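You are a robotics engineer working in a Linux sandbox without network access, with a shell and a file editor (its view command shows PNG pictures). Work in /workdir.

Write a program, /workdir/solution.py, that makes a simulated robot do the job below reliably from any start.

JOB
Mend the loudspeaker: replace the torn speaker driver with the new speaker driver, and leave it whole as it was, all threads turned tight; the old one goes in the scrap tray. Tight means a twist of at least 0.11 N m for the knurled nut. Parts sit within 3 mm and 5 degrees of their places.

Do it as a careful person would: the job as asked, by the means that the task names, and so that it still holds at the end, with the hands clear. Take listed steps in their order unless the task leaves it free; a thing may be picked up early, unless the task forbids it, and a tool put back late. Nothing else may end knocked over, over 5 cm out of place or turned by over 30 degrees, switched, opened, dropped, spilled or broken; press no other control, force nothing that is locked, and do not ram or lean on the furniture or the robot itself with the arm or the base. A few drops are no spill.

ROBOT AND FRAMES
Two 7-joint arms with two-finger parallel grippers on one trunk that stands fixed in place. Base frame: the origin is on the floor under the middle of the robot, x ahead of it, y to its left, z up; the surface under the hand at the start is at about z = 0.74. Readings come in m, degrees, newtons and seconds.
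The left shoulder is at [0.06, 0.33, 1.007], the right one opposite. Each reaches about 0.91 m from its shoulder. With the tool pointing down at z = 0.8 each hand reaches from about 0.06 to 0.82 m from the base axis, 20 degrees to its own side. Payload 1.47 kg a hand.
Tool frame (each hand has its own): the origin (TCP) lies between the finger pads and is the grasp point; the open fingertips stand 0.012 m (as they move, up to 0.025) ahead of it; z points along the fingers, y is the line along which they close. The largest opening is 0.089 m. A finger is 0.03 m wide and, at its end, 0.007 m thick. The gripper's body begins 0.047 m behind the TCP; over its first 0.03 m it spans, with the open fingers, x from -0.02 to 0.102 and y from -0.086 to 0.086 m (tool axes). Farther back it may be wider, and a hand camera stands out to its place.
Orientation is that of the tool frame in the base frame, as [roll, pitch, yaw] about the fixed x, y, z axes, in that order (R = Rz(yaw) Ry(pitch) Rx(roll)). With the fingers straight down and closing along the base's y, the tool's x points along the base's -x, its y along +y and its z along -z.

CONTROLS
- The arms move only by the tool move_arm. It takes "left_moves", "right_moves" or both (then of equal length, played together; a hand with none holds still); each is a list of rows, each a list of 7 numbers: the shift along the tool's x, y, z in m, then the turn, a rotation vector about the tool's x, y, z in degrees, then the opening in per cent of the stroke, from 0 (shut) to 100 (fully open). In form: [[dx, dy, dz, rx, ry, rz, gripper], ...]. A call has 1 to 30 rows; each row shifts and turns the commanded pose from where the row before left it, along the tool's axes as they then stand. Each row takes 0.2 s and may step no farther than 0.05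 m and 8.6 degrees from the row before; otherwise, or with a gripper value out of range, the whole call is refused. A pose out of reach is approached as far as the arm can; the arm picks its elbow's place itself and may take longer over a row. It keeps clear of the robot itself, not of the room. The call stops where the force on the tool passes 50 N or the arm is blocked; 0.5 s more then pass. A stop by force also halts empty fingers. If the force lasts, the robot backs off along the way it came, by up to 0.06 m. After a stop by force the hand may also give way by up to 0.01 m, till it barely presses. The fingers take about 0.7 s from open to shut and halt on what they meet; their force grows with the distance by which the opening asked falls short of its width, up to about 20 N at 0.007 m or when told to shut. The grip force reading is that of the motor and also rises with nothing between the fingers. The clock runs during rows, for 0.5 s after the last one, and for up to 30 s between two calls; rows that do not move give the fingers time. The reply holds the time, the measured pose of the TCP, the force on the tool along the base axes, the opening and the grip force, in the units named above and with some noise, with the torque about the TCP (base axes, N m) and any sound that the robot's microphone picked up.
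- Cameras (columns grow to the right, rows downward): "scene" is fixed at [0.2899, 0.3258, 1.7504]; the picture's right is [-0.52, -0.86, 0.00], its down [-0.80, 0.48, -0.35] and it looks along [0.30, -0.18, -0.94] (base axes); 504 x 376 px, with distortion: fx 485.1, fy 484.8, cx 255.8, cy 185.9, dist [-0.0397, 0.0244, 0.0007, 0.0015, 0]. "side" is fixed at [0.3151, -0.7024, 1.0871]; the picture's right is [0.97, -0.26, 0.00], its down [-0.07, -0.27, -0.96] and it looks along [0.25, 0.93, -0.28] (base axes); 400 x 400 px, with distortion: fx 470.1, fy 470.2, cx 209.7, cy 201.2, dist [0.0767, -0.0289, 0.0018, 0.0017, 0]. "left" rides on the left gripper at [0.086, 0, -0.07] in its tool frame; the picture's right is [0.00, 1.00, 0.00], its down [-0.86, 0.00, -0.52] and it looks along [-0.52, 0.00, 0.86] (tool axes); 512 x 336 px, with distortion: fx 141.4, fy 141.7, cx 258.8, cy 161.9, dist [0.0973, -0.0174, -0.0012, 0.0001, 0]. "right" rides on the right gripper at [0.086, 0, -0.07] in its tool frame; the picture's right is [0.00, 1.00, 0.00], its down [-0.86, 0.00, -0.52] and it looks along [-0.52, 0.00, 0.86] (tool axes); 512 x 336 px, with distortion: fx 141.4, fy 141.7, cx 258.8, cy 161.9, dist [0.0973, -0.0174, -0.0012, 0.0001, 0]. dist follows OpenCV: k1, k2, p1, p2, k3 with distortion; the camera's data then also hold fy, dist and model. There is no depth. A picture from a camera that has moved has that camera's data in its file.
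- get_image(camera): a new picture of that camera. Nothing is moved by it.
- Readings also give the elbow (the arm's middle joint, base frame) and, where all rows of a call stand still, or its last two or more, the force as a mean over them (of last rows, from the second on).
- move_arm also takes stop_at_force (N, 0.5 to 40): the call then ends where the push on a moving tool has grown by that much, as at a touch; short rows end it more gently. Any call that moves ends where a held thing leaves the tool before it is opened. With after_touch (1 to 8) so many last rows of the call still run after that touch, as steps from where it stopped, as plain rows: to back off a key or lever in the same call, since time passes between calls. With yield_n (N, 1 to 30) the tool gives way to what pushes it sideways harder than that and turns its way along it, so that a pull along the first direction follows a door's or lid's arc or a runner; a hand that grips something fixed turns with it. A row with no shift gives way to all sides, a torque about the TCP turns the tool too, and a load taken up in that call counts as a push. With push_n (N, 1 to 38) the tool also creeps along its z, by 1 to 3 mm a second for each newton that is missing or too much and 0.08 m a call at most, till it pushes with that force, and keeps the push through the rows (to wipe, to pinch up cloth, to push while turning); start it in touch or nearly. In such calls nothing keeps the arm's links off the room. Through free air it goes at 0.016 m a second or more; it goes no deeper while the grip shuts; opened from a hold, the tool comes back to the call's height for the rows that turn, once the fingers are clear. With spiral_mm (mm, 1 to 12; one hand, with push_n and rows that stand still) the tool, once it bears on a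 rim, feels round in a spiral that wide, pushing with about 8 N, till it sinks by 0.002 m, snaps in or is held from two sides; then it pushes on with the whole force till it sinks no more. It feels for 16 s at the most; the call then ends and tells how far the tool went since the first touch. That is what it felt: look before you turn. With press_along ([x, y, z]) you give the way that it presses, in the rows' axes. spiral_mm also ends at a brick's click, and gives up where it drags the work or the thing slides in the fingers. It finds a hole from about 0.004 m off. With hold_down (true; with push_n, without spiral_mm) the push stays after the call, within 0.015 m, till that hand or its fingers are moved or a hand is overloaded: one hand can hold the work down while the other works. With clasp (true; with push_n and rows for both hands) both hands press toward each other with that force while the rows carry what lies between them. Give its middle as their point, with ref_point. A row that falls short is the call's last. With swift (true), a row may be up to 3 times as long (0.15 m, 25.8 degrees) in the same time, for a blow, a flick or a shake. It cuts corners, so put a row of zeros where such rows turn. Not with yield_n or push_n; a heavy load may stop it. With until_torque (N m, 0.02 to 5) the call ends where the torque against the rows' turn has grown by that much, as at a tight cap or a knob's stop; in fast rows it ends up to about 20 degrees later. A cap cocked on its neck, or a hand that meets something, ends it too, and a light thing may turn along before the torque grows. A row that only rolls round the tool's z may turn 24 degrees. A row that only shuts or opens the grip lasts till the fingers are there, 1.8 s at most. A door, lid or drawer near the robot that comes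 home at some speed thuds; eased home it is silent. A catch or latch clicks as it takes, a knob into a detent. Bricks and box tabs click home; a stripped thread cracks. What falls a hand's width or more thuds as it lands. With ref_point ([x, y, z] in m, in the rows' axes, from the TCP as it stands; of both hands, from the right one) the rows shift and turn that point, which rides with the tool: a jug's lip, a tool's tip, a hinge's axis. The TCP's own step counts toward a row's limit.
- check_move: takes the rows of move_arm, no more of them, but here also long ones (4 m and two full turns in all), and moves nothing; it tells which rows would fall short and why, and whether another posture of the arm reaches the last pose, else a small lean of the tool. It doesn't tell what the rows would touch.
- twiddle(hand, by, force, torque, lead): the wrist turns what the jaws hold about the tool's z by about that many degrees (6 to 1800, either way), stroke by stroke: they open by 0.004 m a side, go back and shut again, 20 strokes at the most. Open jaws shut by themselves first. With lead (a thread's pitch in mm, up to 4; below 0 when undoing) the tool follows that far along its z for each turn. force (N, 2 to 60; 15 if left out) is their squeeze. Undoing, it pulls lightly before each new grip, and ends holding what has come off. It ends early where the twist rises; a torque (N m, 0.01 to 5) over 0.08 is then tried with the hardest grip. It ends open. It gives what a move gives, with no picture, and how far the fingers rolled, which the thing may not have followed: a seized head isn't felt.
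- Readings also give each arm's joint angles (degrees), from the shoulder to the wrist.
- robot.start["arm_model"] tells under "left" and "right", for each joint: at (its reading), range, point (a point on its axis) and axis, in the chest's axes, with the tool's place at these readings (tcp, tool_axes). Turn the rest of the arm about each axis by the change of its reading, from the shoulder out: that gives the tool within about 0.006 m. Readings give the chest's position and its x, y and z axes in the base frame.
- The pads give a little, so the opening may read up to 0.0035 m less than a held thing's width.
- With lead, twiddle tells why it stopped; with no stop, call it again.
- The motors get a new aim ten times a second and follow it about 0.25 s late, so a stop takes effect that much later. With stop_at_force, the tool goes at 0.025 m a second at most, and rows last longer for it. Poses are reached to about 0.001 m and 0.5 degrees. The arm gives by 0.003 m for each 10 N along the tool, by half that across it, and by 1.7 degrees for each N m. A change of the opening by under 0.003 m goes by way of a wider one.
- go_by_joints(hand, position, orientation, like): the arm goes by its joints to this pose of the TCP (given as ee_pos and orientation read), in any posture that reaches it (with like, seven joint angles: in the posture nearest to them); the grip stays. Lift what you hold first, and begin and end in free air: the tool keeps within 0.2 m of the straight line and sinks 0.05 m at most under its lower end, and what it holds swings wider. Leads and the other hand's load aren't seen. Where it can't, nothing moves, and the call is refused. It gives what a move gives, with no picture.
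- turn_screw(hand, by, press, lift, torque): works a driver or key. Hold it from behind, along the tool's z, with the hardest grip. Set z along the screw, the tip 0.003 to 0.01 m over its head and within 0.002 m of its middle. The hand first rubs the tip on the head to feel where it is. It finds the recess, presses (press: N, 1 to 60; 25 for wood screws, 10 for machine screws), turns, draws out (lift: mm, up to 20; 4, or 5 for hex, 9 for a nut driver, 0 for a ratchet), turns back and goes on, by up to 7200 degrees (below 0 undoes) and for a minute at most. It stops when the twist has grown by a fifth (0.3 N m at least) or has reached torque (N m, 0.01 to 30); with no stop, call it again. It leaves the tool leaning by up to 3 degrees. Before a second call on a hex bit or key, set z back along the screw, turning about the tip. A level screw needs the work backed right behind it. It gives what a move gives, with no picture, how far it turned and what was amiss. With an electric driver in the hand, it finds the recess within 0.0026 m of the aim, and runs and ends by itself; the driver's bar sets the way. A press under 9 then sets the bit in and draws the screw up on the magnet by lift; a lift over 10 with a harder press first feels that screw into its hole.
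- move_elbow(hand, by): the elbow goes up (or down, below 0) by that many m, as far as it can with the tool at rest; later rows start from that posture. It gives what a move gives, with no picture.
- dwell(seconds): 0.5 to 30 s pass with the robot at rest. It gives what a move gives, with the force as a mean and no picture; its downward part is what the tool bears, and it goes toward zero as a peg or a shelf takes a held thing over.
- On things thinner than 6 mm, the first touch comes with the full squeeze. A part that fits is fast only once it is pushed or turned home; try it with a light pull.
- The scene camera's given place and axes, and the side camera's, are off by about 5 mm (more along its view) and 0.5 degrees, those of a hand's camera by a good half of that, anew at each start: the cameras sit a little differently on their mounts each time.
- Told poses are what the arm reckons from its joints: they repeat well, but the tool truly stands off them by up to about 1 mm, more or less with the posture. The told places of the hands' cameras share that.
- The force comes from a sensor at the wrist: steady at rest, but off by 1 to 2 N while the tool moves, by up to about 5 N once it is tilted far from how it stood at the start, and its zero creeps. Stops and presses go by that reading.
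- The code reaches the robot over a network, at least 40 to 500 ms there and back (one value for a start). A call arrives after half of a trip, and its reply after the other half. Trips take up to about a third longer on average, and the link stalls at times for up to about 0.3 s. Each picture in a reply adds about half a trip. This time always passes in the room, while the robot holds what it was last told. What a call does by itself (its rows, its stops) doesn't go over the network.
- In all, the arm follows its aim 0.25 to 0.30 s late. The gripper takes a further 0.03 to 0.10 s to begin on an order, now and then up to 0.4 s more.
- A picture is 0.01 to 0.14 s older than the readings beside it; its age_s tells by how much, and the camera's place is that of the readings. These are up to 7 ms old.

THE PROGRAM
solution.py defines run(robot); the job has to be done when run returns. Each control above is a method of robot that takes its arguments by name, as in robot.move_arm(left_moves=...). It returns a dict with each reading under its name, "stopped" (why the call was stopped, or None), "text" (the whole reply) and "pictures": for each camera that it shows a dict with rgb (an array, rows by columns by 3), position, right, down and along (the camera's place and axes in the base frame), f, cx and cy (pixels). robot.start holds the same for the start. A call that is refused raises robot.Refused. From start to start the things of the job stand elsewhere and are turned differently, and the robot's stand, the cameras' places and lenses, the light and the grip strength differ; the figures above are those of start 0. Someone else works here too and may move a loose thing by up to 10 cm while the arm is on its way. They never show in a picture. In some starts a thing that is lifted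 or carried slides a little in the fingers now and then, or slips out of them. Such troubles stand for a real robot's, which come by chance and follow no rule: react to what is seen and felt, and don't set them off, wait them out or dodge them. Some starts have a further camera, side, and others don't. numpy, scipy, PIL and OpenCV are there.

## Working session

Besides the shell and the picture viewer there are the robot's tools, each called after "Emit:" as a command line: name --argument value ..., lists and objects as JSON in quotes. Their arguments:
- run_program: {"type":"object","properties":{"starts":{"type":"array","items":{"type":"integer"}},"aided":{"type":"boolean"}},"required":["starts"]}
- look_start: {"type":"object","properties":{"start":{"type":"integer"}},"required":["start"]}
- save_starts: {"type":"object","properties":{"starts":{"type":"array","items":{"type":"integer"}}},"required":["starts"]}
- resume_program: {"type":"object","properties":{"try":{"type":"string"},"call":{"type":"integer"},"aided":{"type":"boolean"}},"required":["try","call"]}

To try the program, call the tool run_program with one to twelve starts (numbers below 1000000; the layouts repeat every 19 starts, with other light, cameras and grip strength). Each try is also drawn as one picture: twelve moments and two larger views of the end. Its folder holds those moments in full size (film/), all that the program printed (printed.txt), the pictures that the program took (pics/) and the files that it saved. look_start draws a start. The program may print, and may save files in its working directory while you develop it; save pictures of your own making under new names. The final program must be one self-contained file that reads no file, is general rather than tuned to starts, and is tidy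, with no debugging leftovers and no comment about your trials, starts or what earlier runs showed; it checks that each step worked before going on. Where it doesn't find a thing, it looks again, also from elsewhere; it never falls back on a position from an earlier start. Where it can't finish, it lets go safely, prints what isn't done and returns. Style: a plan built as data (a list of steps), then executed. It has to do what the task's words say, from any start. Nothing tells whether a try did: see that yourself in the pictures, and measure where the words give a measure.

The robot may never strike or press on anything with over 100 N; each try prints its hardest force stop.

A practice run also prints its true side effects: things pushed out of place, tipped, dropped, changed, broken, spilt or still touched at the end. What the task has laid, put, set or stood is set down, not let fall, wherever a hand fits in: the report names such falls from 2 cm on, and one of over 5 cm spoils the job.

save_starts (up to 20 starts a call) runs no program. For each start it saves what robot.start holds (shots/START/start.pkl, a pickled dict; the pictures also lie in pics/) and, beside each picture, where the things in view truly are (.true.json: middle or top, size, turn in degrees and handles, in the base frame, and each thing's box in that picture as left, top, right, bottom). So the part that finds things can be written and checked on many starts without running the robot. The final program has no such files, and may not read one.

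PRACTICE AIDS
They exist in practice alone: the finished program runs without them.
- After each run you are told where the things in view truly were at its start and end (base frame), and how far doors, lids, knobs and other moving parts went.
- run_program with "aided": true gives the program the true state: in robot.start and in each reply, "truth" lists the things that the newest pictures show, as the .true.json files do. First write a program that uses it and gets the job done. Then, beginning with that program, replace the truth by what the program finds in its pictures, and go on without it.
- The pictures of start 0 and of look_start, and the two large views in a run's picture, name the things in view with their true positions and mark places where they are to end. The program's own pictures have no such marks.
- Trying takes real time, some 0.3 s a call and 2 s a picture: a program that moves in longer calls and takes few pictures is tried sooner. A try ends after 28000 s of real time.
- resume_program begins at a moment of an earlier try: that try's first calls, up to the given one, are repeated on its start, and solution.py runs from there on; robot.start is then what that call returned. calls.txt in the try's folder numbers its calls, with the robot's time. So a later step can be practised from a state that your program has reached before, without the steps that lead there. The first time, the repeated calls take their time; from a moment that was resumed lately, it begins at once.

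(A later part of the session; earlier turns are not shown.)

```bash
cd /workdir && cat parts/4_job.py
```

```text
# ------------------------------------------------------------------------------------- the job

SURVEY_STATIONS = [
    {"right": [(0.45, -0.20, 90)], "left": [(0.45, 0.05, -90), (0.45, 0.38, -90)]},
    {"right": [(0.52, -0.30, -90)], "left": [(0.52, 0.20, 90), (0.52, 0.52, 90)]}]
HAND_FOOTPRINT = box(-0.04, 0.105, 0.09, 0.02)[0]
NUT_SPOTS = np.sign(STUDS) * (0.049, 0.040)
NUDGES = np.vstack([(0, 0), oval((0, 0), 0.0008, 0.0008, 6)[0][[0, 3, 1, 4, 2, 5]],
                    oval((0, 0), 0.0016, 0.0016, 8)[0]])
BORE_MOUTH = NUT_HEIGHT - 0.0006
NUT_OPENING = 0.022
NUT_GRIP = BAFFLE + 0.039
NUT_FREE = NUT_GRIP + 0.012
SWING = 288.0
SEEN, PLAINLY_SEEN = 0.33, 0.55
SNUG, TIGHT = 0.06, 0.125
IN_HAND = (0.004, 0.001, 0.005, 0.005, 0.03, 0.03)
ON_SEAT = (0.003, 0.003, 0.005, 0.01, 0.03, 0.03)
TRAY_FLOOR = TABLE + 0.004
LOOSE_PARTS, FALLEN = (GRILLE, NEW_DRIVER, TORN_DRIVER), (ON_ITS_SIDE, FACE_DOWN)


class Job:
    def __init__(self, robot):
        self.robot = robot
        self.arms = [Arm(robot, "left"), Arm(robot, "right")]
        self.surveys, self.views = 0, []
        self.places = {}
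        self.rests_at = {CABINET.name: BAFFLE, GRILLE.name: BAFFLE, TORN_DRIVER.name: BAFFLE,
                         NEW_DRIVER.name: TABLE + MAGNET + 0.002, SCRAP_TRAY.name: TABLE}
        self.cabinet_look = CLOSED_CABINET
        self.carried, self.astray, self.seen_as, self.in_trouble = None, None, None, False
        self.nuts = ["on its stud"] * len(STUDS)
        self.taken_spots, self.false_alarms = [], []

    # ---- looking

    @property
    def cabinet(self):
        return self.places[CABINET.name]

    def on_cabinet(self, point, height):
        return from_place(self.cabinet, (*point, height - BAFFLE))

    def off_cabinet(self, points):
        """How far points lie outside the cabinet's footprint."""
        return outside(np.append(self.on_cabinet((0.032, 0), BAFFLE), self.cabinet[3]), CABINET.size, points)

    def survey(self):
        """Picture the whole table from both hands and from the scene camera; each time from elsewhere."""
        stations = SURVEY_STATIONS[self.surveys % len(SURVEY_STATIONS)]
        self.surveys, self.views = self.surveys + 1, []
        for arm in self.arms[::-1]:
            arm.rest()
        for arm in self.arms[::-1]:
            for x, y, yaw in stations[arm.side]:
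                arm.travel((x, y, 1.06), yaw)
                self.views.append(arm.look())
            arm.rest()
        self.views.append(View(self.robot.get_image(camera="scene")["pictures"]["scene"]))

    def recognise(self, views, thing, near=None):
        """Note and return the best place for a thing in any of the pictures, or return None.

        A thing that is astray may lie askew on anything; a driver may also have fallen over.
        """
        astray, best = thing is self.astray, (0.2, None, None)
        if astray:
            guesses = [(thing, TRAY_FLOOR + thing.foot), (thing, BAFFLE + 0.008)]
            guesses += [(look, under + look.foot) for look in FALLEN for under in (TRAY_FLOOR, BAFFLE) if thing.foot]
        else:
            guesses = [(thing, self.rests_at[thing.name])]
        for view, (look, height) in product(views, guesses):
            for place, score in search(view, look, height, near):
                if score < best[0]:
                    break
                if look is thing:
                    fit = refine_across(view, look, place, *((ASKEW, WIDE) if astray else (LEVEL, NARROW)))
                    merit = score * fit.share * (fit.share > SEEN and fit.tilt < 40)
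                else:
                    fit = refine([view], look, place, ASKEW, WIDE)
                    checked = any(np.linalg.norm(fit.place[:2] - point) < 0.04 for point in self.false_alarms)
                    merit = 0.5 * score * fit.share * (fit.share > PLAINLY_SEEN and fit.tilt < 40 and not checked)
                if merit > best[0]:
                    best = (merit, fit.place if astray else np.insert(fit.place[[0, 1, 3]], 2, height), look)
        _, place, self.seen_as = best
        return None if place is None else self.remember(thing, place)

    def remember(self, thing, place):
        """Note a place. A thing whose ends look alike is taken to have turned as little as possible."""
        before = self.places.get(thing.name)
        if thing is not CABINET and before is not None and abs(wrap(place[3] - before[3])) > 90:
            place = place + (0, 0, 0, 180)
        self.places[thing.name] = place
        return place

    def find(self, thing, afresh=False):
        """Find a thing in the survey pictures, taking new ones if it is not there."""
        for attempt in range(3):
            if afresh or attempt:
                self.survey()
            place = self.recognise(self.views, thing)
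            if place is not None:
                return place
            if attempt and thing.name in self.places and any(thing is loose for loose in LOOSE_PARTS):
                self.astray = thing
        raise Setback(f"the {thing.name} is not to be seen")

    def work_with(self, arm):
        self.other_arm(arm).rest()
        if arm.aim[2] > 1.02:
            arm.travel((0.42, 0.25 * arm.sign, 1.0), 0.0)
        return arm

    def glance(self, arm, thing):
        """Look for a thing near its last place from where the hand is. Returns how far it is from there."""
        before = self.places[thing.name]
        place = self.recognise([arm.look()], thing, before)
        return np.inf if place is None else apart(before, place)

    def spot(self, arm, thing):
        """Go over a thing, wherever it has got to, and measure its place from there."""
        for _ in range(5):
            place = self.places[thing.name]
            yaw = arm.easy_yaw(place, place[3] + 90)
            self.work_with(arm).hover(place[:3] - about_z(yaw) @ (0.04, 0, 0), max(0.92, place[2] + 0.15), yaw)
            moved = self.glance(arm, thing)
            if moved < 0.02:
                return self.places[thing.name]
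            if moved == np.inf:
                self.find(thing, afresh=True)
        raise Setback(f"the {thing.name} is not where it was seen")

    def sight_cabinet(self, view):
        """Bring the cabinet's place up to date from a close picture. Returns whether it is still there."""
        fit = refine([view], self.cabinet_look, self.cabinet, spans=(5, 3, 2, 2))
        if fit.share > PLAINLY_SEEN:
            self.remember(CABINET, fit.place)
        return fit.share > PLAINLY_SEEN

    def over_cabinet(self, point=(0, 0), yaw=None, height=0.885):
        """Go over a point of the cabinet, in line with it unless a yaw is given, and look."""
        arm = self.work_with(self.arm)
        target = self.on_cabinet(point, height)
        arm.hover(target, height, arm.easy_yaw(target, self.cabinet[3]) if yaw is None else yaw)
        view = arm.look()
        if not self.sight_cabinet(view):
            raise Setback("the cabinet is not where it was")
        return view

    def look_all_round(self, points, height):
        """Four pictures from four sides, over these points of the cabinet."""
        arm, views = self.arm, []
        for twist, point in zip((-135, -45, 45, 135), points):
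            target = self.on_cabinet(point, height)
            arm.hover(target, height, arm.bearing(target) + twist)
            views.append(arm.look())
        return views

    def calibrate(self, height):
        """Find how the camera sits on the working hand, by looking at the cabinet from all round."""
        arm, views = self.arm, self.look_all_round([(0, 0), (0.05, 0), (-0.05, 0), (0, 0)], height)
        fit = refine(views, self.cabinet_look, self.cabinet, spans=(8, 6, 4, 2.5, 2, 2), calibrate=True)
        if fit.share < SEEN:
            arm.mount[:] = 0.0
            raise Setback("the pictures of the cabinet do not agree")
        self.remember(CABINET, fit.place)

    def free_spot(self, thing, arms, near, yaws=range(-130, 131, 10)):
        """A pose (x, y, z, yaw of the tool) at which the arms can set a thing down on the bare mat."""
        step, margin = 0.005, 30
        points = grid((0.58, 0.12), 0.55, 0.75, step) + (0, 0, TABLE)
        off_cabinet = self.off_cabinet(points)
        taken = off_cabinet == 0
        for place, size in self.taken_spots + [
                (self.places[other.name], other.size) for other in (*LOOSE_PARTS, SCRAP_TRAY)
                if other is not thing and other.name in self.places]:
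            taken |= outside(place, size, points) == 0
        room = mat_clearance(self.views, points, step, taken)
        inner = points[margin:-margin, margin:-margin]
        length, width = np.divide(thing.size, 2)
        outline = np.vstack([box(-length, length, width, 0.015)[0], line(-length, length),
                             box(-0.016, 0.016, width + 0.02, 0.015)[0]])

        def least(field, shape, yaw):
            cells = margin + np.round(shape @ about_z(yaw)[:2, :2].T / step).astype(int)
            return np.min([field[i:i + inner.shape[0], j:j + inner.shape[1]] for i, j in cells], axis=0)

        usable = np.ones(inner.shape[:2], bool)
        for arm in arms:
            distance = np.linalg.norm(inner[..., :2] - arm.shoulder[:2], axis=-1)
            usable &= (distance > 0.27) & (distance < REACH - 0.01)
        way = np.linalg.norm(inner[..., :2] - near[:2], axis=-1)
        best = (0.0, None)
        for yaw in yaws:
            clearance = np.minimum(least(room, outline, yaw), least(off_cabinet, HAND_FOOTPRINT, yaw))
            bearing = np.degrees(np.arctan2(*(inner[..., :2] - arms[0].shoulder[:2]).T[::-1])).T
            fits = usable & (clearance > 0.008) & (np.abs(yaw - bearing) < 140)
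            merit = np.where(fits, 0.1 + np.minimum(clearance, 0.04) - 0.04 * way, 0.0)
            i, j = np.unravel_index(merit.argmax(), merit.shape)
            best = max(best, (merit[i, j], np.append(inner[i, j], yaw)), key=lambda entry: entry[0])
        if best[1] is None:
            raise Setback(f"there is no room on the mat for the {thing.name}")
        return best[1]

    # ---- taking and setting down the grille and the drivers

    def check_hold(self, arm, thing):
        if not arm.holds(0.02):
            raise Setback(f"the {thing.name} is not in the fingers")

    def line_up(self, arm, thing, yaw):
        """Bring the open hand close over a thing. Returns its place and the tool's yaw for the grip."""
        for _ in range(6):
            place, other = self.spot(arm, thing), self.other_arm(arm)
            if arm.distance(place) > max(REACH + 0.01, other.distance(place)):
                self.move_to_mat(thing, other, arm)
                continue
            if self.seen_as is not thing:
                (self.roll_over if self.seen_as is FACE_DOWN else self.tip_up)(arm, thing, place)
                continue
            if arm.distance(place) > REACH + 0.01:
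                self.draw_nearer(arm, thing, place)
                continue
            tool_yaw = self.grip_yaw(arm, place, yaw)
            arm.hover(place, max(place[2] + 0.075, 0.87), tool_yaw)
            if thing is self.astray:
                return place, tool_yaw
            if arm.lower(place[2] + 0.075, 4.0, 0.005):
                raise Setback(f"there is no room for the hand at the {thing.name}")
            fit = refine_widely(arm.look(), thing, place, LEVEL)
            shift = into_place(place, fit.place[:3]) * (1, 1, place[2] < BAFFLE and thing.foot > 0)
            if fit.share > SEEN and np.linalg.norm(shift) < 0.015:
                place = self.remember(thing, np.append(from_place(place, shift * (0.5, 1, 1)), fit.place[3]))
                return place, tool_yaw + wrap(2 * (place[3] - tool_yaw)) / 2
        self.astray = thing
        raise Setback(f"the {thing.name} does not lie as it should")

    def draw_nearer(self, arm, thing, place):
        """Grip a far thing with the hand leaning outward, and set it down within easy reach."""
        yaw, width = arm.easy_yaw(place, place[3]), thing.size[1]
        spot, axes = self.free_spot(thing, [arm], place, [yaw]), arm.leaning(place, yaw)
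        slant = np.abs(axes[2, :2]) @ (0.015, width / 2 + 0.007)
        tips = max(place[2] - 0.007 - 0.7 * slant, TABLE + 0.003 + slant)
        grip = np.append(place[:2], tips) - fingertips(width) * axes[:, 2]
        arm.fingers(STROKE)
        arm.hover(place, CLEAR_HEIGHT, yaw)
        if arm.move(grip - 0.08 * axes[:, 2], axes, 0.02) or arm.move(grip, step=0.005, stop_at_force=4.0):
            raise Setback(f"the fingers struck something beside the {thing.name}")
        self.carried = (arm, thing, np.array([0, 0, place[2] - grip[2], wrap(place[3] - yaw)]))
        arm.fingers(0.0)
        for point in (grip[:2], (grip + spot[:3] - place[:3])[:2]):
            self.check_hold(arm, thing)
            arm.move([*point, CLEAR_HEIGHT], step=0.02)
        self.check_hold(arm, thing)
        if not arm.lower(grip[2] - 0.02, 2.5, 0.004) or arm.aim[2] > grip[2] + 0.023:
            raise Setback(f"the {thing.name} does not come to rest where it should")
        self.check_hold(arm, thing)
        self.let_go(arm, thing, np.array([*spot[:2], TABLE + thing.foot, place[3]]))
        arm.rise(CLEAR_HEIGHT)
        arm.glide(arm.aim)

    def roll_over(self, arm, thing, top):
        """Lift a driver that lies face down by its magnet, and lay it on its side on the mat."""
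        opening = arm.fingers(0.058)
        arm.hover(top, top[2] + 0.06, arm.easy_yaw(top, top[3] + 90))
        arm.lower(top[2] - 0.012 + fingertips(opening), 4.0)
        self.carried = (arm, thing, np.array([0, 0, top[2] - FACE_DOWN.foot + thing.foot - arm.aim[2], 90]))
        arm.fingers(0.0)
        self.check_hold(arm, thing)
        spot = self.free_spot(thing, [arm], arm.aim)
        self.carry(arm, thing, spot, arm.easy_yaw(spot, spot[3] + 90))
        arm.move(arm.aim, arm.axes @ Rotation.from_euler("y", 66, degrees=True).as_matrix())
        if not arm.lower(TABLE + 0.03, 3.0, 0.004) or arm.aim[2] > TABLE + 0.065:
            self.taken_spots.append((spot, thing.size))
            raise Setback(f"the {thing.name} does not come to rest on its side")
        arm.fingers(opening)
        self.carried, self.places[thing.name] = None, spot
        arm.move(arm.aim - 0.05 * arm.axes[:, 2], step=0.01)
        arm.rise(CLEAR_HEIGHT)
        arm.glide(arm.aim)

    def tip_up(self, arm, thing, edge):
        """Push the upper edge of a driver that lies on its side over its magnet, so that it stands again."""
        arm.fingers(STROKE)
        cone = {}
        for side in (-1, 1):
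            arm.hover(from_place(edge, (0, 0.15 * side, 0)), CLEAR_HEIGHT, arm.easy_yaw(edge, edge[3]))
            face = [[(*point, z) for point in line(-0.024, 0.024, 0.01 * side)] for z in np.arange(-0.04, -0.01, 0.002)]
            cone[side] = arm.look().from_above(thing.patches[0].tint, from_place(edge, face), 0.0).mean(axis=1).max()
< truncated lines 292-488 >
... self.sight_cabinet(self.arm.look()):
            self.spot(self.arm, CABINET)
        self.park_nut(index)

    def empty_hands(self):
        """Put down whatever is held, note what has slipped, open the fingers and draw the hands up."""
        if self.carried:
            arm, thing, held = self.carried
            if arm.holds(0.02):
                self.put_on_mat(thing, held, arm)
            else:
                self.carried, self.astray = None, thing
                self.places[thing.name] = np.array([*arm.aim[:2], BAFFLE, arm.yaw + held[3]])
        if "in the hand" in self.nuts:
            index = self.nuts.index("in the hand")
            if self.arm.holds(0.009):
                self.put_nut_away(index)
            else:
                self.nuts[index] = "lost"
        for arm in self.arms:
            if arm.opening == 0:
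                arm.fingers(min(STROKE, arm.read("grip_width") + 0.012))
            arm.rise(CLEAR_HEIGHT)

    def retrieve_nut(self, index):
        """Look all over the cabinet for a nut that is not accounted for, and put it away."""
        arm = self.arm
        arm.fingers(STROKE)
        known = [self.on_cabinet(NUT_SPOTS[other] if state == "parked" else STUDS[other], BAFFLE)[:2]
                 for other, state in enumerate(self.nuts) if state != "lost"]
        for middle in (STUDS[index] * 0.9, (0, 0), -STUDS[index]):
            views = self.look_all_round([middle] * 4, 0.89)
            tops = standing_nuts(views, self.on_cabinet(middle, BAFFLE), 0.08, BAFFLE + np.arange(0.017, 0.03, 0.001))
            strays = [top for top in tops if all(np.linalg.norm(top[:2] - point) > 0.008 for point in known)]
            if strays:
                top = min(strays, key=lambda top: np.linalg.norm(top - self.on_cabinet(STUDS[index], BAFFLE)))
                self.grip_nut(index, top)
                return self.put_nut_away(index)
        raise Setback("a nut is not to be found")

    def recover(self):
        """Bring everything back to a known place."""
        self.false_alarms.clear()
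        self.empty_hands()
        if CABINET.name in self.places:
            self.arm.aim_is_sure = False
            self.spot(self.arm, CABINET)
        if self.astray:
            self.move_to_mat(self.astray, self.arm)
        while "lost" in self.nuts:
            self.retrieve_nut(self.nuts.index("lost"))
        self.in_trouble = False

    def give_up(self):
        """Leave everything at rest and the hands clear."""
        troubles = (Setback, self.robot.Refused)
        with suppress(*troubles):
            self.empty_hands()
        for arm in self.arms:
            with suppress(*troubles):
                if arm.opening == 0:
                    arm.lower(TABLE + fingertips(0.0))
                    arm.fingers(min(STROKE, arm.read("grip_width") + 0.012))
                arm.rest()

    # ---- the steps of the plan

    def get_bearings(self):
        self.survey()
        for thing in (CABINET, NEW_DRIVER, SCRAP_TRAY):
            self.find(thing)
        self.arm = arm = min(self.arms, key=lambda arm: max(
            arm.distance(self.on_cabinet(stud, BAFFLE)) for stud in STUDS))
        self.spot(arm, CABINET)
        arm.fingers(0.0)
        top = BAFFLE + GRILLE_HEIGHT + fingertips(0.0)
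        arm.glide(self.on_cabinet((0, 0), top + 0.012))
        if not arm.lower(top - 0.010, 2.0, 0.002):
            raise Setback("the fingers did not find the top of the grille")
        arm.datum[2] += arm.aim[2] - top
        arm.aim[2] = top
        arm.rise(CLEAR_HEIGHT)
        arm.fingers(STROKE)
        self.calibrate(0.93)

    def remove_grille(self):
        self.places.setdefault(GRILLE.name, self.cabinet)
        if self.rests_at[GRILLE.name] == TABLE:
            return
        self.cabinet_look = CABINET
        self.move_to_mat(GRILLE, self.arm)

    def study_cabinet(self):
        self.cabinet_look = OPEN_CABINET
        self.arm.fingers(STROKE)
        self.over_cabinet()
        self.calibrate(0.89)

    def remove_nut(self, index):
        if self.nuts[index] == "parked":
            return
        self.straddle_nut(index, -SWING / 2)
        for stroke in range(24):
            self.turn_nut(SWING)
            if stroke >= 6 and not self.nut_is_caught() and not self.nut_is_caught():
                return self.park_nut(index)
        raise Setback("the nut does not come off")

    def scrap_torn_driver(self):
        self.places.setdefault(TORN_DRIVER.name, self.cabinet)
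        arm = self.arm
        if arm.distance(self.places[SCRAP_TRAY.name]) > REACH:
            arm = self.other_arm(arm)
            if self.rests_at[TORN_DRIVER.name] == BAFFLE:
                self.move_to_mat(TORN_DRIVER, self.arm, arm)
        tray = self.spot(arm, SCRAP_TRAY)
        self.set_down(arm, TORN_DRIVER, self.take(arm, TORN_DRIVER), tray, arm.easy_yaw(tray, tray[3]), TRAY_FLOOR)
        tray = self.spot(arm, SCRAP_TRAY)
        if self.glance(arm, TORN_DRIVER) == np.inf:
            self.spot(arm, TORN_DRIVER)
        if outside(tray, SCRAP_TRAY.size, corners_of(TORN_DRIVER, self.places[TORN_DRIVER.name])).max() > 0:
            self.astray = TORN_DRIVER
            raise Setback("the torn driver is not in the scrap tray")

    def sight_held(self, thing, held):
        """Measure how a thing sits in the fingers. Returns that, and the picture with the thing left out."""
        view, tool = self.arm.look(), self.arm.place()
        guess = np.append(from_place(tool, held[:3]), tool[3] + held[3])
        fit = refine_widely(view, thing, guess, IN_HAND)
        if fit.share < PLAINLY_SEEN:
            raise Setback(f"the {thing.name} does not sit in the fingers as it should")
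        view.hide(corners_of(thing, fit.place))
        return np.append(into_place(tool, fit.place[:3]), wrap(fit.place[3] - tool[3])), view

    def bring_over_seat(self, held, height, nudge=(0, 0)):
        """Line a held thing up with its seat on the cabinet, its origin at this height."""
        arm = self.arm
        yaw = arm.yaw + wrap(2 * (self.cabinet[3] - held[3] - arm.yaw)) / 2
        arm.glide(self.on_cabinet(nudge, height) - about_z(yaw) @ held[:3], yaw)

    def carry_to_cabinet(self, thing, held):
        """Carry a thing to beside the cabinet, from where both can be seen, look, and go on over the seat."""
        arm, before = self.arm, self.cabinet
        yaw = arm.easy_yaw(before, before[3])
        for beside in sorted((self.on_cabinet((0, y), BAFFLE) for y in (-0.145, 0.145)), key=arm.distance):
            self.carry(arm, thing, beside, yaw)
            with suppress(Setback):
                held, view = self.sight_held(thing, held)
                if self.sight_cabinet(view):
                    break
        else:
            raise Setback(f"the {thing.name} and the cabinet are not both where they should be")
        if apart(before, self.cabinet) < 0.0025:
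            self.remember(CABINET, before)
        self.carry(arm, thing, self.cabinet, yaw)
        return held

    def check_seated(self, thing, gap):
        """Look whether a thing that has been let go lies flat in its place, within this gap of the baffle."""
        arm = self.arm
        arm.hover(self.cabinet, 0.89, arm.yaw)
        view = arm.look()
        self.sight_cabinet(view)
        fit = refine_widely(view, thing, self.cabinet, ON_SEAT)
        if fit.share < SEEN or np.linalg.norm(fit.place[:3] - self.cabinet[:3]) > gap or fit.tilt > 3:
            self.astray = thing
            raise Setback(f"the {thing.name} does not lie flat in its place")
        return fit.place

    def fit_new_driver(self):
        if self.rests_at[NEW_DRIVER.name] == BAFFLE:
            return
        arm = self.arm
        held = self.take(arm, NEW_DRIVER, arm.easy_yaw(self.cabinet, self.cabinet[3]))
        held = self.carry_to_cabinet(NEW_DRIVER, held)
        self.bring_over_seat(held, BAFFLE + MAGNET + 0.012)
        for attempt in range(6):
            for height in (STUD_HEIGHT + 0.008, STUD_HEIGHT + 0.004):
                held, view = self.sight_held(NEW_DRIVER, held)
                if not self.sight_cabinet(view):
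                    raise Setback("the cabinet is not where it was")
                self.bring_over_seat(held, BAFFLE + height)
            on_studs = BAFFLE + STUD_HEIGHT - held[2]
            arm.lower(BAFFLE + 0.018, 2.5, 0.002)
            self.check_hold(arm, NEW_DRIVER)
            if arm.aim[2] > on_studs - 0.003:
                arm.play([arm.row()] * 3, push_n=4, spiral_mm=2)
            if arm.aim[2] < on_studs - 0.003:
                break
            arm.rise(on_studs + 0.006)
        else:
            raise Setback("the new driver does not go over the studs")
        self.let_go(arm, NEW_DRIVER, self.cabinet)
        self.check_seated(NEW_DRIVER, 0.003)

    def square_new_driver(self):
        """Shut the fingers on each end of the plate and the block next to it, so that the grille will clear it."""
        self.fit_new_driver()
        arm, (length, width) = self.arm, NEW_DRIVER.size
        for end in (-1, 1):
            arm.fingers(width + 0.009)
            self.over_cabinet((0.078 * end, 0))
            arm.glide(self.on_cabinet((0.078 * end, 0), BAFFLE + 0.045))
            self.straddle_plate(arm)
            arm.fingers(width - 0.004)
            arm.fingers(width + 0.009)
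        arm.rise(0.88)
        ends = from_place(self.check_seated(NEW_DRIVER, 0.003), [(length / 2, 0, 0), (-length / 2, 0, 0)])
        if np.abs(into_place(self.cabinet, ends)[:, 1]).max() > 0.0009:
            raise Setback("the new driver does not lie square")

    def slip_over_stud(self, index, on_tip, off_centre):
        """Lower the held nut straight down, a little to one side after the other, till it sinks over its stud.

        It is neither turned nor slid while it bears on the stud's rim.
        """
        arm, yaw = self.arm, self.crosswise(STUDS[index])
        for nudge in NUDGES:
            arm.rise(on_tip + 0.006, step=0.005)
            self.check_nut_held()
            aside = about_z(yaw) @ (nudge[0] - off_centre, nudge[1], 0)
            arm.glide(self.on_cabinet(STUDS[index], on_tip + 0.006) + aside, yaw, step=0.015)
            self.check_nut_held()
            touched = arm.lower(on_tip - 0.0075, 2.0, 0.0015)
            self.check_nut_held()
            if touched and arm.aim[2] < on_tip - 0.0035:
                return
            if not touched:
                break
        raise Setback("the nut does not go over its stud")

    def sight_parked_nut(self, index):
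        """The top of a parked nut. Glare may hide its bore from one side."""
        spot = NUT_SPOTS[index]
        self.arm.fingers(NUT_OPENING + 0.004)
        for twist in (0, -45, -90):
            view = self.over_cabinet(spot, self.crosswise(spot) + twist)
            bore = find_bore(view, self.on_cabinet(spot, BAFFLE + BORE_MOUTH), 0.007)
            if bore is not None:
                return np.append(bore[:2], BAFFLE + NUT_HEIGHT)
        self.nuts[index] = "lost"
        raise Setback("the nut is not where it was put")

    def fit_nut(self, index):
        """Set a parked nut on its stud and turn it till its thread takes."""
        if self.nuts[index] == "on its stud":
            return
        arm, top = self.arm, self.sight_parked_nut(index)
        on_tip = BAFFLE + STUD_HEIGHT + self.grip_nut(index, top)
        self.slip_over_stud(index, on_tip, into_place(arm.place(), top)[0])
        for attempt in range(3):
            if attempt:
                arm.lower(on_tip - 0.0075, 2.0, 0.0015)
                self.regrip_nut(SWING / 2)
            arm.move(arm.aim - (0, 0, 0.001), pointing_down(arm.yaw))
            self.turn_nut(-SWING, regrip=False)
            if self.nut_is_caught():
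                return self.release_nut(index)
        raise Setback("the nut does not take the thread")

    def run_nut_down(self, index):
        self.fit_nut(index)
        self.straddle_nut(index, SWING / 2)
        if not any(self.turn_nut(-SWING, until_torque=SNUG) for _ in range(14)):
            raise Setback("the nut does not come down on the driver")
        self.release_nut(index)

    def tighten_nut(self, index):
        """Turn till the fingers slip over the knurl, then measure that the nut stands a tight twist."""
        arm = self.arm
        if self.nuts[index] != "on its stud":
            self.run_nut_down(index)
        self.straddle_nut(index, SWING / 2)
        zero = arm.twist()
        for attempt in range(8):
            for _ in range(1 if attempt else 4):
                self.turn_nut(-SWING)
            self.regrip_nut(SWING / 2)
            missing = max(0.03, TIGHT - (arm.twist() - zero))
            if self.turn_nut(-100, regrip=False, per_row=6, until_torque=missing):
                return self.release_nut(index)
        raise Setback("the nut does not come tight")

    def lay_grille(self):
        """Lay the grille in its seat, a little to one side after the other, till it is heard to snap in."""
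        arm = self.arm
        turn = arm.easy_yaw(self.cabinet, self.cabinet[3]) - self.cabinet[3]
        held = self.take(arm, GRILLE, self.places[GRILLE.name][3] + turn)
        held, _ = self.sight_held(GRILLE, self.carry_to_cabinet(GRILLE, held))
        self.bring_over_seat(held, BAFFLE + 0.028)
        seated = BAFFLE - held[2]
        arm.sounds.clear()
        for nudge in NUDGES[:9] * (1.3, 1.0):
            arm.rise(seated + 0.010)
            self.bring_over_seat(held, max(arm.aim[2] + held[2], BAFFLE + 0.010), nudge)
            arm.lower(seated - 0.004, 5.0, 0.002)
            self.check_hold(arm, GRILLE)
            if arm.aim[2] > seated + 0.008:
                raise Setback("the grille does not go over the nuts")
            if arm.heard_snap():
                break
        else:
            arm.play([arm.row()] * 3, push_n=6, spiral_mm=3)
            self.check_hold(arm, GRILLE)
        self.let_go(arm, GRILLE, self.cabinet)

    def fit_grille(self):
        """Lay the grille on, then press on its rim: it may have sprung up as the fingers opened."""
        arm = self.arm
        if self.rests_at[GRILLE.name] == TABLE:
            self.cabinet_look = OPEN_CABINET
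            arm.fingers(STROKE)
            self.over_cabinet(height=0.9)
        self.lay_grille()
        self.cabinet_look = CABINET
        self.check_seated(GRILLE, 0.005)
        arm.fingers(0.044)
        top = BAFFLE + GRILLE_HEIGHT + fingertips(0.044)
        for along in (0.0, 0.06, -0.06):
            arm.glide(self.on_cabinet((along, 0), top + 0.01))
            arm.lower(top - 0.004, 6.0, 0.002)
            arm.rise(top + 0.01)
            if arm.heard_snap():
                return self.check_seated(GRILLE, 0.003)
        raise Setback("the grille does not snap in")

    def stand_clear(self):
        for arm in self.arms:
            arm.rest()
```

```bash
cd /workdir && sed -n 286,492p parts/4_job.py
```

```text
        arm.fingers(STROKE)
        cone = {}
        for side in (-1, 1):
            arm.hover(from_place(edge, (0, 0.15 * side, 0)), CLEAR_HEIGHT, arm.easy_yaw(edge, edge[3]))
            face = [[(*point, z) for point in line(-0.024, 0.024, 0.01 * side)] for z in np.arange(-0.04, -0.01, 0.002)]
            cone[side] = arm.look().from_above(thing.patches[0].tint, from_place(edge, face), 0.0).mean(axis=1).max()
        side = max(cone, key=cone.get)
        if cone[side] < 0.4:
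            return self.false_alarms.append(edge[:2])
        start, end = from_place(edge, [(0, side * y, fingertips(STROKE) - 0.008) for y in (0.032, -0.027)])
        arm.hover(start, start[2] + 0.05, arm.easy_yaw(edge, edge[3] + 90))
        if not arm.lower(start[2], 4.0):
            arm.move(end, step=0.004, stop_at_force=4.0)
        arm.rise(CLEAR_HEIGHT)

    def straddle_plate(self, arm):
        """Lower the fingers on either side of the plate of a driver in the cabinet, till they stand on the baffle."""
        arm.fingers(NEW_DRIVER.size[1] + 0.009)
        height = BAFFLE + fingertips(arm.opening)
        struck = arm.lower(height + 0.007, 4.0, 0.005)
        if struck or not arm.lower(height - 0.005, 2.0, 0.0015) or arm.aim[2] > height + 0.0025:
            raise Setback("the fingers do not get down beside the driver")

    def take(self, arm, thing, yaw=None):
        """Grip a thing across its middle and raise it a little. Returns its place in the tool's level frame."""
        width = thing.size[1]
        arm.fingers(width + 0.024)
        place, tool_yaw = self.line_up(arm, thing, yaw)
        astray = thing is self.astray
        if astray:
            arm.fingers(STROKE)
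        tips = place[2] + (-0.007 if thing.foot else 0.005) - 0.003 * astray
        if place[2] >= BAFFLE:
            tips = max(tips, BAFFLE - 0.0008)
        grip = tips + fingertips(width)
        arm.glide([*place[:2], arm.aim[2]], tool_yaw)
        if thing.foot and place[2] == BAFFLE:
            self.straddle_plate(arm)
        elif arm.lower(grip, 4.0, 0.005) and arm.aim[2] > grip + 0.012 * astray:
            raise Setback(f"the fingers struck something beside the {thing.name}")
        if not astray:
            fit = refine_widely(arm.look(), thing, place, LEVEL)
            if fit.share < SEEN or apart(place, fit.place) > 0.012:
                raise Setback(f"the {thing.name} is no longer where it was seen")
        held = np.array([0, 0, place[2] - arm.aim[2], wrap(place[3] - tool_yaw)])
        self.carried = (arm, thing, held)
        arm.fingers(0.0)
        self.check_hold(arm, thing)
        arm.rise(arm.aim[2] + 0.015, step=0.005)
        self.check_hold(arm, thing)
        if not astray and not width - 0.010 < arm.read("grip_width") < width + 0.003:
            raise Setback(f"the {thing.name} is askew in the fingers")
        return held

    def grip_yaw(self, arm, place, wanted):
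        """Of the two ways round to grip a thing, the one that suits the wrist and clears the cabinet."""
        def merit(yaw):
            hand = from_place(np.append(place[:3], yaw), np.pad(HAND_FOOTPRINT, ((0, 0), (0, 1))))
            twist = abs(wrap(yaw - arm.bearing(place)))
            clear = place[2] > BAFFLE - 0.01 or self.off_cabinet(hand).min() > 0.005
            return twist < 160, clear, wanted is not None and abs(wrap(yaw - wanted)) < 90, -twist

        return wrap(max((place[3], place[3] + 180), key=merit))

    def carry(self, arm, thing, point, yaw):
        arm.rise(CLEAR_HEIGHT)
        self.check_hold(arm, thing)
        arm.hover(point, CLEAR_HEIGHT, yaw)
        self.check_hold(arm, thing)

    def set_down(self, arm, thing, held, point, yaw, surface):
        """Carry a held thing to a point and lower it till it stands on the surface there.

        If it touches early, it is pressed down harder: it may have slid or tilted in the fingers.
        """
        self.carry(arm, thing, point, yaw)
        place = np.array([*point[:2], surface + thing.foot, yaw + held[3]])
        grip = place[2] - held[2]
        arm.glide([*point[:2], grip + 0.05], yaw)
        for force, leeway in ((2.5, 0.012), (6.0, 0.023)):
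            self.check_hold(arm, thing)
            touched = arm.lower(grip - 0.012, force, 0.004)
            self.check_hold(arm, thing)
            if touched and arm.aim[2] < grip + leeway:
                return self.let_go(arm, thing, place)
        self.taken_spots.append((place, thing.size))
        raise Setback(f"the {thing.name} does not come to rest where it should")

    def let_go(self, arm, thing, place):
        arm.fingers(min(STROKE, arm.read("grip_width") + 0.018))
        self.carried = self.astray = None
        self.places[thing.name], self.rests_at[thing.name] = place, place[2]
        arm.move(arm.aim - 0.05 * arm.axes[:, 2])

    def other_arm(self, arm):
        return self.arms[1 - self.arms.index(arm)]

    def move_to_mat(self, thing, *arms):
        """Have the first of the arms put a thing on the mat, where each of them can reach it."""
        self.put_on_mat(thing, self.take(arms[0], thing), *arms)

    def put_on_mat(self, thing, held, *arms):
        spot = self.free_spot(thing, arms, arms[0].aim)
        self.set_down(arms[0], thing, held, spot, spot[3], TABLE)

    # ---- nuts

    def crosswise(self, point):
        """The yaw at which the fingers close along the cabinet and the wrist has most room to screw down."""
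        bearing = self.arm.bearing(self.on_cabinet(point, BAFFLE))
        return bearing + SWING / 2 - (bearing + SWING / 2 - self.cabinet[3] - 90) % 180

    def straddle_nut(self, index, twist):
        """Put the open fingers round a nut on its stud, with the wrist at this twist."""
        arm, stud = self.arm, STUDS[index]
        arm.fingers(NUT_OPENING)
        self.over_cabinet(stud, arm.bearing(self.on_cabinet(stud, BAFFLE)) + twist)
        arm.glide(self.on_cabinet(stud, NUT_GRIP + 0.016))
        if arm.lower(NUT_GRIP):
            self.nuts[index] = "lost"
            raise Setback("the fingers struck something beside the nut")
        self.nuts[index] = "in the hand"

    def release_nut(self, index, state="on its stud"):
        self.arm.fingers(NUT_OPENING)
        self.nuts[index] = state
        self.arm.rise(0.88)

    def check_nut_held(self):
        if not self.arm.holds(0.009) or self.arm.holds(0.016):
            raise Setback("the nut is not in the fingers")

    def regrip_nut(self, twist):
        """Open, wind the wrist to this twist and shut on the nut."""
        arm, rows = self.arm, []
        if abs(twist - arm.wrist()) > 5:
            arm.opening = NUT_OPENING
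            rows = [arm.row()] + arm.rows_turning(twist - arm.wrist())
        arm.opening = 0.0
        if arm.play(rows + [arm.row()]):
            raise Setback("the wrist was stopped as it turned back")
        self.check_nut_held()

    def turn_nut(self, angle, regrip=True, per_row=24.0, **options):
        """One stroke, as far as asked or as the wrist goes. Returns whether a rising torque ended it."""
        arm = self.arm
        if regrip:
            self.regrip_nut(-np.sign(angle) * SWING / 2)
        angle = np.clip(arm.wrist() + angle, -SWING / 2, SWING / 2) - arm.wrist()
        stopped = arm.play(arm.rows_turning(angle, per_row), **options)
        if stopped and "torque" not in stopped:
            raise Setback("the wrist was stopped as it turned the nut")
        return bool(stopped)

    def nut_is_caught(self):
        """Pull lightly at the held nut. If its thread holds, go back; if not, stay 2.5 mm higher."""
        arm = self.arm
        start, before, height = arm.aim, arm.load(), arm.place()[2]
        arm.move(start + (0, 0, 0.0025))
        caught = before - arm.load() > 2.0 or arm.place()[2] - height < 0.0007
        if caught:
            arm.move(start)
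        return caught

    def grip_nut(self, index, top):
        """Grip a standing nut by its head. Returns how far its foot is under the TCP."""
        arm, grip = self.arm, top[2] + 0.015
        arm.fingers(NUT_OPENING + 0.004)
        arm.hover(top, 0.885, self.crosswise(into_place(self.cabinet, top)[:2]))
        arm.glide([*top[:2], grip + 0.018])
        if arm.lower(grip):
            if arm.aim[2] > grip + 0.0065:
                self.nuts[index] = "lost"
                raise Setback("the fingers struck something beside the nut")
            grip = arm.aim[2] + 0.001
            arm.rise(grip)
        self.nuts[index] = "in the hand"
        arm.fingers(0.0)
        self.check_nut_held()
        return grip - top[2] + NUT_HEIGHT

    def park_nut(self, index):
        """Stand the held nut on the baffle, beside its stud."""
        arm = self.arm
        arm.rise(NUT_FREE, step=0.003)
        self.check_nut_held()
        over_spot = self.on_cabinet(NUT_SPOTS[index], min(arm.aim[2], 0.885))
        arm.glide(over_spot, self.crosswise(NUT_SPOTS[index]), step=0.015)
        self.check_nut_held()
        touched = arm.lower(BAFFLE + 0.026, 1.5, 0.002)
        self.check_nut_held()
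        if not touched:
            raise Setback("the nut did not come to stand on the baffle")
        self.release_nut(index, "parked")

    # ---- after a setback

    def put_nut_away(self, index):
        """Leave the held nut on its stud if its thread holds; if not, park it."""
        if self.nut_is_caught():
            return self.release_nut(index)
        self.arm.rise(0.885, step=0.005)
        if not self.sight_cabinet(self.arm.look()):
            self.spot(self.arm, CABINET)
        self.park_nut(index)

    def empty_hands(self):
```

```bash
cd /workdir && cat parts/1_head.py parts/3_motion.py parts/5_plan.py
```

```text
"""Mend the loudspeaker: grille off, nuts off, driver exchanged, nuts on and tight, grille on.

Lengths are in metres and angles in degrees. A place is (x, y, z, yaw) in the base frame.
"""
import re
from collections import namedtuple
from contextlib import suppress
from itertools import product

import cv2
import numpy as np
from scipy.spatial.transform import Rotation

TABLE = 0.74
BAFFLE = 0.815


class Setback(Exception):
    """A step did not work out; it may be tried again."""


def wrap(angle):
    return (angle + 180.0) % 360.0 - 180.0


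def about_z(yaw):
    return Rotation.from_euler("z", yaw, degrees=True).as_matrix()


def pointing_down(yaw):
    """Tool axes with the fingers straight down and the tool's x at this yaw."""
    return about_z(yaw) @ np.diag([1.0, -1.0, -1.0])


def apart(place, other):
    """How far two places differ, counting 0.001 for each degree."""
    return max(np.linalg.norm(place[:2] - other[:2]), 0.001 * abs(wrap(place[3] - other[3])))


def from_place(place, points):
    """Points of a thing's own frame, in the base frame."""
    return np.asarray(points) @ about_z(place[3]).T + place[:3]


def into_place(place, points):
    """Points of the base frame, in a thing's own frame."""
    return (np.asarray(points) - place[:3]) @ about_z(place[3])


# ------------------------------------------------------------------------------------- one arm

STROKE = 0.0888
REACH = 0.70
CLEAR_HEIGHT = 0.91
UPPER_ARM, FOREARM = (0.293, 0.0525), (0.3425, 0.0775)
WRIST = (0.076, 0.247)


def fingertips(width):
    """How far the fingertips stand ahead of the TCP at an opening."""
    return np.interp(width, (0.0, 0.014, 0.027, 0.040, 0.052, 0.059, 0.071, 0.089),
                     (0.024, 0.025, 0.025, 0.0241, 0.0225, 0.0212, 0.0184, 0.012))


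class Arm:
    """One arm with its gripper and camera. It keeps track of the commanded pose (the aim)."""

    def __init__(self, robot, side):
        self.robot, self.side = robot, side
        self.sign = 1 if side == "left" else -1
        self.shoulder = np.array([0.06, 0.33 * self.sign, 1.007])
        self.reply = robot.start
        self.datum = np.zeros(3)
        self.aim, self.axes = self.pose()
        self.opening = min(STROKE, self.read("grip_width"))
        camera = robot.start["pictures"][side]
        self.eye = (np.array(camera["position"]) - self.aim) @ self.axes
        self.eye_axes = {name: np.array(camera[name]) @ self.axes for name in ("right", "down", "along")}
        self.mount = np.zeros(6)
        self.aim_is_sure = True
        self.sounds = []

    def read(self, name):
        return self.reply[f"{self.side}_{name}"]

    def pose(self):
        axes = Rotation.from_euler("xyz", self.read("orientation"), degrees=True).as_matrix()
        return self.read("ee_pos") - self.datum, axes

    def place(self):
        position, axes = self.pose()
        return np.append(position, np.degrees(np.arctan2(axes[1, 0], axes[0, 0])))

    @property
    def yaw(self):
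        return np.degrees(np.arctan2(self.axes[1, 0], self.axes[0, 0]))

    def distance(self, point):
        return np.linalg.norm(np.asarray(point[:2]) - self.shoulder[:2])

    def bearing(self, point):
        """The yaw at which the wrist is in the middle of its range with the tool at this point."""
        return np.degrees(np.arctan2(point[1] - self.shoulder[1], point[0] - self.shoulder[0]))

    def wrist(self):
        """How far the wrist is twisted from the middle of its range."""
        return wrap(self.yaw - self.bearing(self.aim))

    def easy_yaw(self, point, yaw):
        """This yaw or its opposite, whichever twists the wrist less."""
        return wrap(yaw if abs(wrap(yaw - self.bearing(point))) <= 90 else yaw + 180)

    def within_reach(self, point):
        """The point, drawn toward the shoulder as far as its height calls for."""
        rise = point[2] + WRIST[1] - self.shoulder[2]
        span = np.hypot(*UPPER_ARM) + np.hypot(*FOREARM) - 0.008
        limit = np.sqrt(span ** 2 - rise ** 2) + WRIST[0]
        share = min(1.0, limit / self.distance(point))
        return np.append(self.shoulder[:2] + share * (point[:2] - self.shoulder[:2]), point[2])

    def leaning(self, point, yaw):
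        """Tool axes that lean outward just enough to get to a point beyond the reach of the upright hand."""
        angle = np.arcsin(min(0.55, (self.distance(point) - REACH + 0.01) / 0.26))
        return Rotation.from_rotvec(about_z(self.bearing(point)) @ (0, -angle, 0)).as_matrix() @ pointing_down(yaw)

    def posture(self, point, yaw):
        """Joint angles that hold the tool there, pointing down, with the elbow up."""
        out, rise = self.distance(point) - WRIST[0], point[2] + WRIST[1] - self.shoulder[2]
        upper, fore, span = np.hypot(*UPPER_ARM), np.hypot(*FOREARM), np.hypot(out, rise)
        at_shoulder = np.arccos(min(1.0, (upper ** 2 + span ** 2 - fore ** 2) / (2 * upper * span)))
        at_wrist = np.arccos(min(1.0, (fore ** 2 + span ** 2 - upper ** 2) / (2 * fore * span)))
        lean = np.arctan2(out, rise)
        second = np.degrees(lean - at_shoulder - np.arctan2(*UPPER_ARM[::-1]))
        both = np.degrees(lean + at_wrist + np.arctan2(*FOREARM[::-1]))
        bearing = self.bearing(point)
        return [-self.sign * bearing, second, 0, both - second, 0, 180 - both,
                self.sign * wrap(yaw - bearing)]

    def row(self, shift=(0, 0, 0), turn=(0, 0, 0)):
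        return [*map(float, shift), *map(float, turn), float(100 * self.opening / STROKE)]

    def rows_to(self, position, axes, step):
        turn = Rotation.from_matrix(self.axes.T @ axes).as_rotvec(degrees=True)
        shift = position - self.aim
        count = int(np.ceil(max(np.linalg.norm(shift) / step, np.linalg.norm(turn) / 8.0, 1)))
        rows, now = [], self.axes
        for _ in range(count):
            rows.append(self.row(now.T @ shift / count, turn / count))
            now = now @ Rotation.from_rotvec(turn / count, degrees=True).as_matrix()
        return rows

    def rows_turning(self, angle, per_row=24.0):
        """Rows that roll the tool about its own axis; a positive angle is anticlockwise from above."""
        count = int(np.ceil(abs(angle) / per_row - 1e-6))
        return [self.row(turn=(0, 0, -angle / count)) for _ in range(count)]

    def send(self, rows, **options):
        self.reply = self.robot.move_arm(**{f"{self.side}_moves": rows}, **options)
        self.sounds += [word for line in self.reply["text"].splitlines() if line.startswith("heard")
                        for word in re.findall("snap|pop", line)]
        return self.reply["stopped"]

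    def play(self, rows, **options):
        """Run the rows, and wait for an arm that lags behind. Returns why they were cut short, or None."""
        for first in range(0, len(rows), 30):
            part, start = rows[first:first + 30], self.aim
            stopped = self.send(part, **options)
            for row in part:
                self.aim = self.aim + self.axes @ row[:3]
                self.axes = self.axes @ Rotation.from_rotvec(row[3:6], degrees=True).as_matrix()
            if not stopped and np.linalg.norm(self.pose()[0] - self.aim) > 0.0025:
                self.send([self.row()] * 3)
            position, way = self.pose()[0], self.aim - start
            if stopped and "row's line" in stopped and way @ way > 1e-8:
                self.aim = start + way * (way @ (position - start)) / (way @ way)
            elif stopped or "push_n" in options or np.linalg.norm(position - self.aim) > 0.004:
                self.resync()
            if stopped:
                return stopped
        return None

    def resync(self):
        """Take the measured pose for the aim, after a move that did not end where it was told to."""
        self.aim, self.axes = self.pose()
        self.aim_is_sure = False

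    def move(self, position, axes=None, step=0.04, **options):
        """Go straight to a pose."""
        position = np.array(position[:3], float)
        axes = self.axes if axes is None else axes
        return self.play(self.rows_to(position, axes, step), **options)

    def glide(self, position, yaw=None, step=0.04):
        """Go straight through free air, pointing down, and make sure of having arrived."""
        position = np.array(position[:3], float)
        yaw = self.yaw if yaw is None else yaw
        twist = wrap(yaw - self.bearing(position)) - self.wrist()
        stopped = abs(twist) > 30 and self.play(self.rows_turning(twist))
        for _ in range(2):
            stopped = stopped or self.move(position, pointing_down(yaw), step)
            if stopped:
                raise Setback(f"the {self.side} arm was {stopped}")
            if self.miss(position, yaw) < 0.0025:
                return
            self.resync()
        if self.miss(position, yaw) > 0.004:
            raise Setback(f"the {self.side} hand cannot get to {np.round(position, 3)}")

    def miss(self, position, yaw):
        """How far the tool is off a pose, counting 0.002 for each degree."""
        here, axes = self.pose()
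        angle = Rotation.from_matrix(axes.T @ pointing_down(yaw)).magnitude()
        return max(np.linalg.norm(here - position), 0.002 * np.degrees(angle))

    def travel(self, position, yaw):
        """Go by the joints, which also restores the elbow-up posture and a known aim."""
        position = np.array(position[:3], float)
        try:
            self.reply = self.robot.go_by_joints(
                hand=self.side, position=(position + self.datum).tolist(),
                orientation=[180.0, 0.0, float(wrap(yaw))],
                like=[float(angle) for angle in self.posture(position, yaw)])
        except self.robot.Refused:
            return self.glide(position, yaw)
        if self.reply["stopped"] or self.miss(position, yaw) > 0.004:
            self.resync()
            raise Setback(f"the {self.side} arm did not arrive: {self.reply['stopped']}")
        self.aim, self.axes, self.aim_is_sure = position, pointing_down(yaw), True

    def hover(self, point, height, yaw):
        """Go up to a height that is well clear of everything, and over a point."""
        self.rise(min(height, CLEAR_HEIGHT))
        position = self.within_reach(np.append(point[:2], height))
        if np.linalg.norm(position[:2] - self.aim[:2]) > 0.12:
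            self.rise(CLEAR_HEIGHT)
            self.glide(self.within_reach(np.append(point[:2], max(height, CLEAR_HEIGHT))), yaw)
        if self.miss(position, yaw) > 0.0013:
            self.glide(position, yaw)
        if not self.aim_is_sure or abs(self.read("joint angles")[2]) > 20:
            self.travel(position, yaw)

    def rest(self):
        """Stand aside, off the table and out of the other arm's way."""
        position = np.array([0.25, 0.55 * self.sign, 1.08])
        if self.miss(position, 0.0) > 0.01:
            self.rise(1.03)
            self.travel(position, 0.0)

    def rise(self, height, step=0.04):
        """Go straight up to at least this height."""
        if self.aim[2] < height:
            return self.move(self.within_reach(np.append(self.aim[:2], height)), step=step)

    def lower(self, height, force=3.0, step=0.003):
        """Go straight down to this height or to a touch. Returns whether it touched."""
        return self.move([*self.aim[:2], height], step=step, stop_at_force=force) is not None

    def heard_snap(self):
        return self.sounds[-1:] == ["snap"]

    def fingers(self, opening):
        """Set the opening and return the width that the fingers come to."""
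        self.opening = opening
        self.play([self.row()])
        return self.read("grip_width")

    def holds(self, width):
        """Whether the fingers are shut on something wider than this."""
        return self.opening == 0 and self.read("grip_width") > width

    def load(self):
        """The upward force on the resting tool."""
        self.play([self.row()] * 3)
        return self.read("mean force")[2]

    def twist(self):
        """The anticlockwise torque on the resting tool, as a mean of several readings."""
        readings = [self.read("ft_torque")[2]]
        for _ in range(3):
            self.play([self.row()])
            readings.append(self.read("ft_torque")[2])
        return np.mean(readings)

    def look(self):
        """A picture, placed by the tool's own readings, so that what is seen and what is felt agree."""
        self.play([self.row()])
        position, axes = self.pose()
        picture = dict(self.robot.get_image(camera=self.side)["pictures"][self.side],
                       position=position + axes @ self.eye,
                       **{name: axes @ axis for name, axis in self.eye_axes.items()})
        return View(picture, self.mount, (position, axes), self.read("grip_width"))


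# ------------------------------------------------------------------------------------ the plan

# After a step that is not vital has failed, the rest is still worth doing.
Step = namedtuple("Step", "what action arguments vital", defaults=[(), True])
TRIES = 6

PLAN = [
    Step("find the loudspeaker, the new driver and the scrap tray", Job.get_bearings),
    Step("take the grille off", Job.remove_grille),
    Step("measure the open cabinet", Job.study_cabinet),
    *[Step(f"take nut {index + 1} off", Job.remove_nut, (index,)) for index in range(4)],
    Step("put the torn driver in the scrap tray", Job.scrap_torn_driver),
    Step("put the new driver in", Job.fit_new_driver),
    Step("square the new driver", Job.square_new_driver),
    *[step for index in range(4) for step in (
        Step(f"put nut {index + 1} on", Job.fit_nut, (index,)),
        Step(f"screw nut {index + 1} down", Job.run_nut_down, (index,)))],
    *[Step(f"turn nut {index + 1} tight", Job.tighten_nut, (index,), vital=False) for index in range(4)],
    Step("put the grille back", Job.fit_grille),
    Step("take the hands away", Job.stand_clear),
]


def carry_out(job, step):
    """Try a step a few times. Returns whether it worked."""
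    for _ in range(TRIES):
        try:
            if job.in_trouble:
                job.recover()
            step.action(job, *step.arguments)
            return True
        except (Setback, job.robot.Refused) as trouble:
            print(f"Setback while trying to {step.what}: {trouble}.")
            job.in_trouble = True
    return False


def run(robot):
    job, undone = Job(robot), []
    for number, step in enumerate(PLAN):
        if carry_out(job, step):
            continue
        undone += PLAN[number:] if step.vital else [step]
        if step.vital:
            job.give_up()
            break
    print("Not done: " + "; ".join(step.what for step in undone) if undone else "The loudspeaker is mended.")
```

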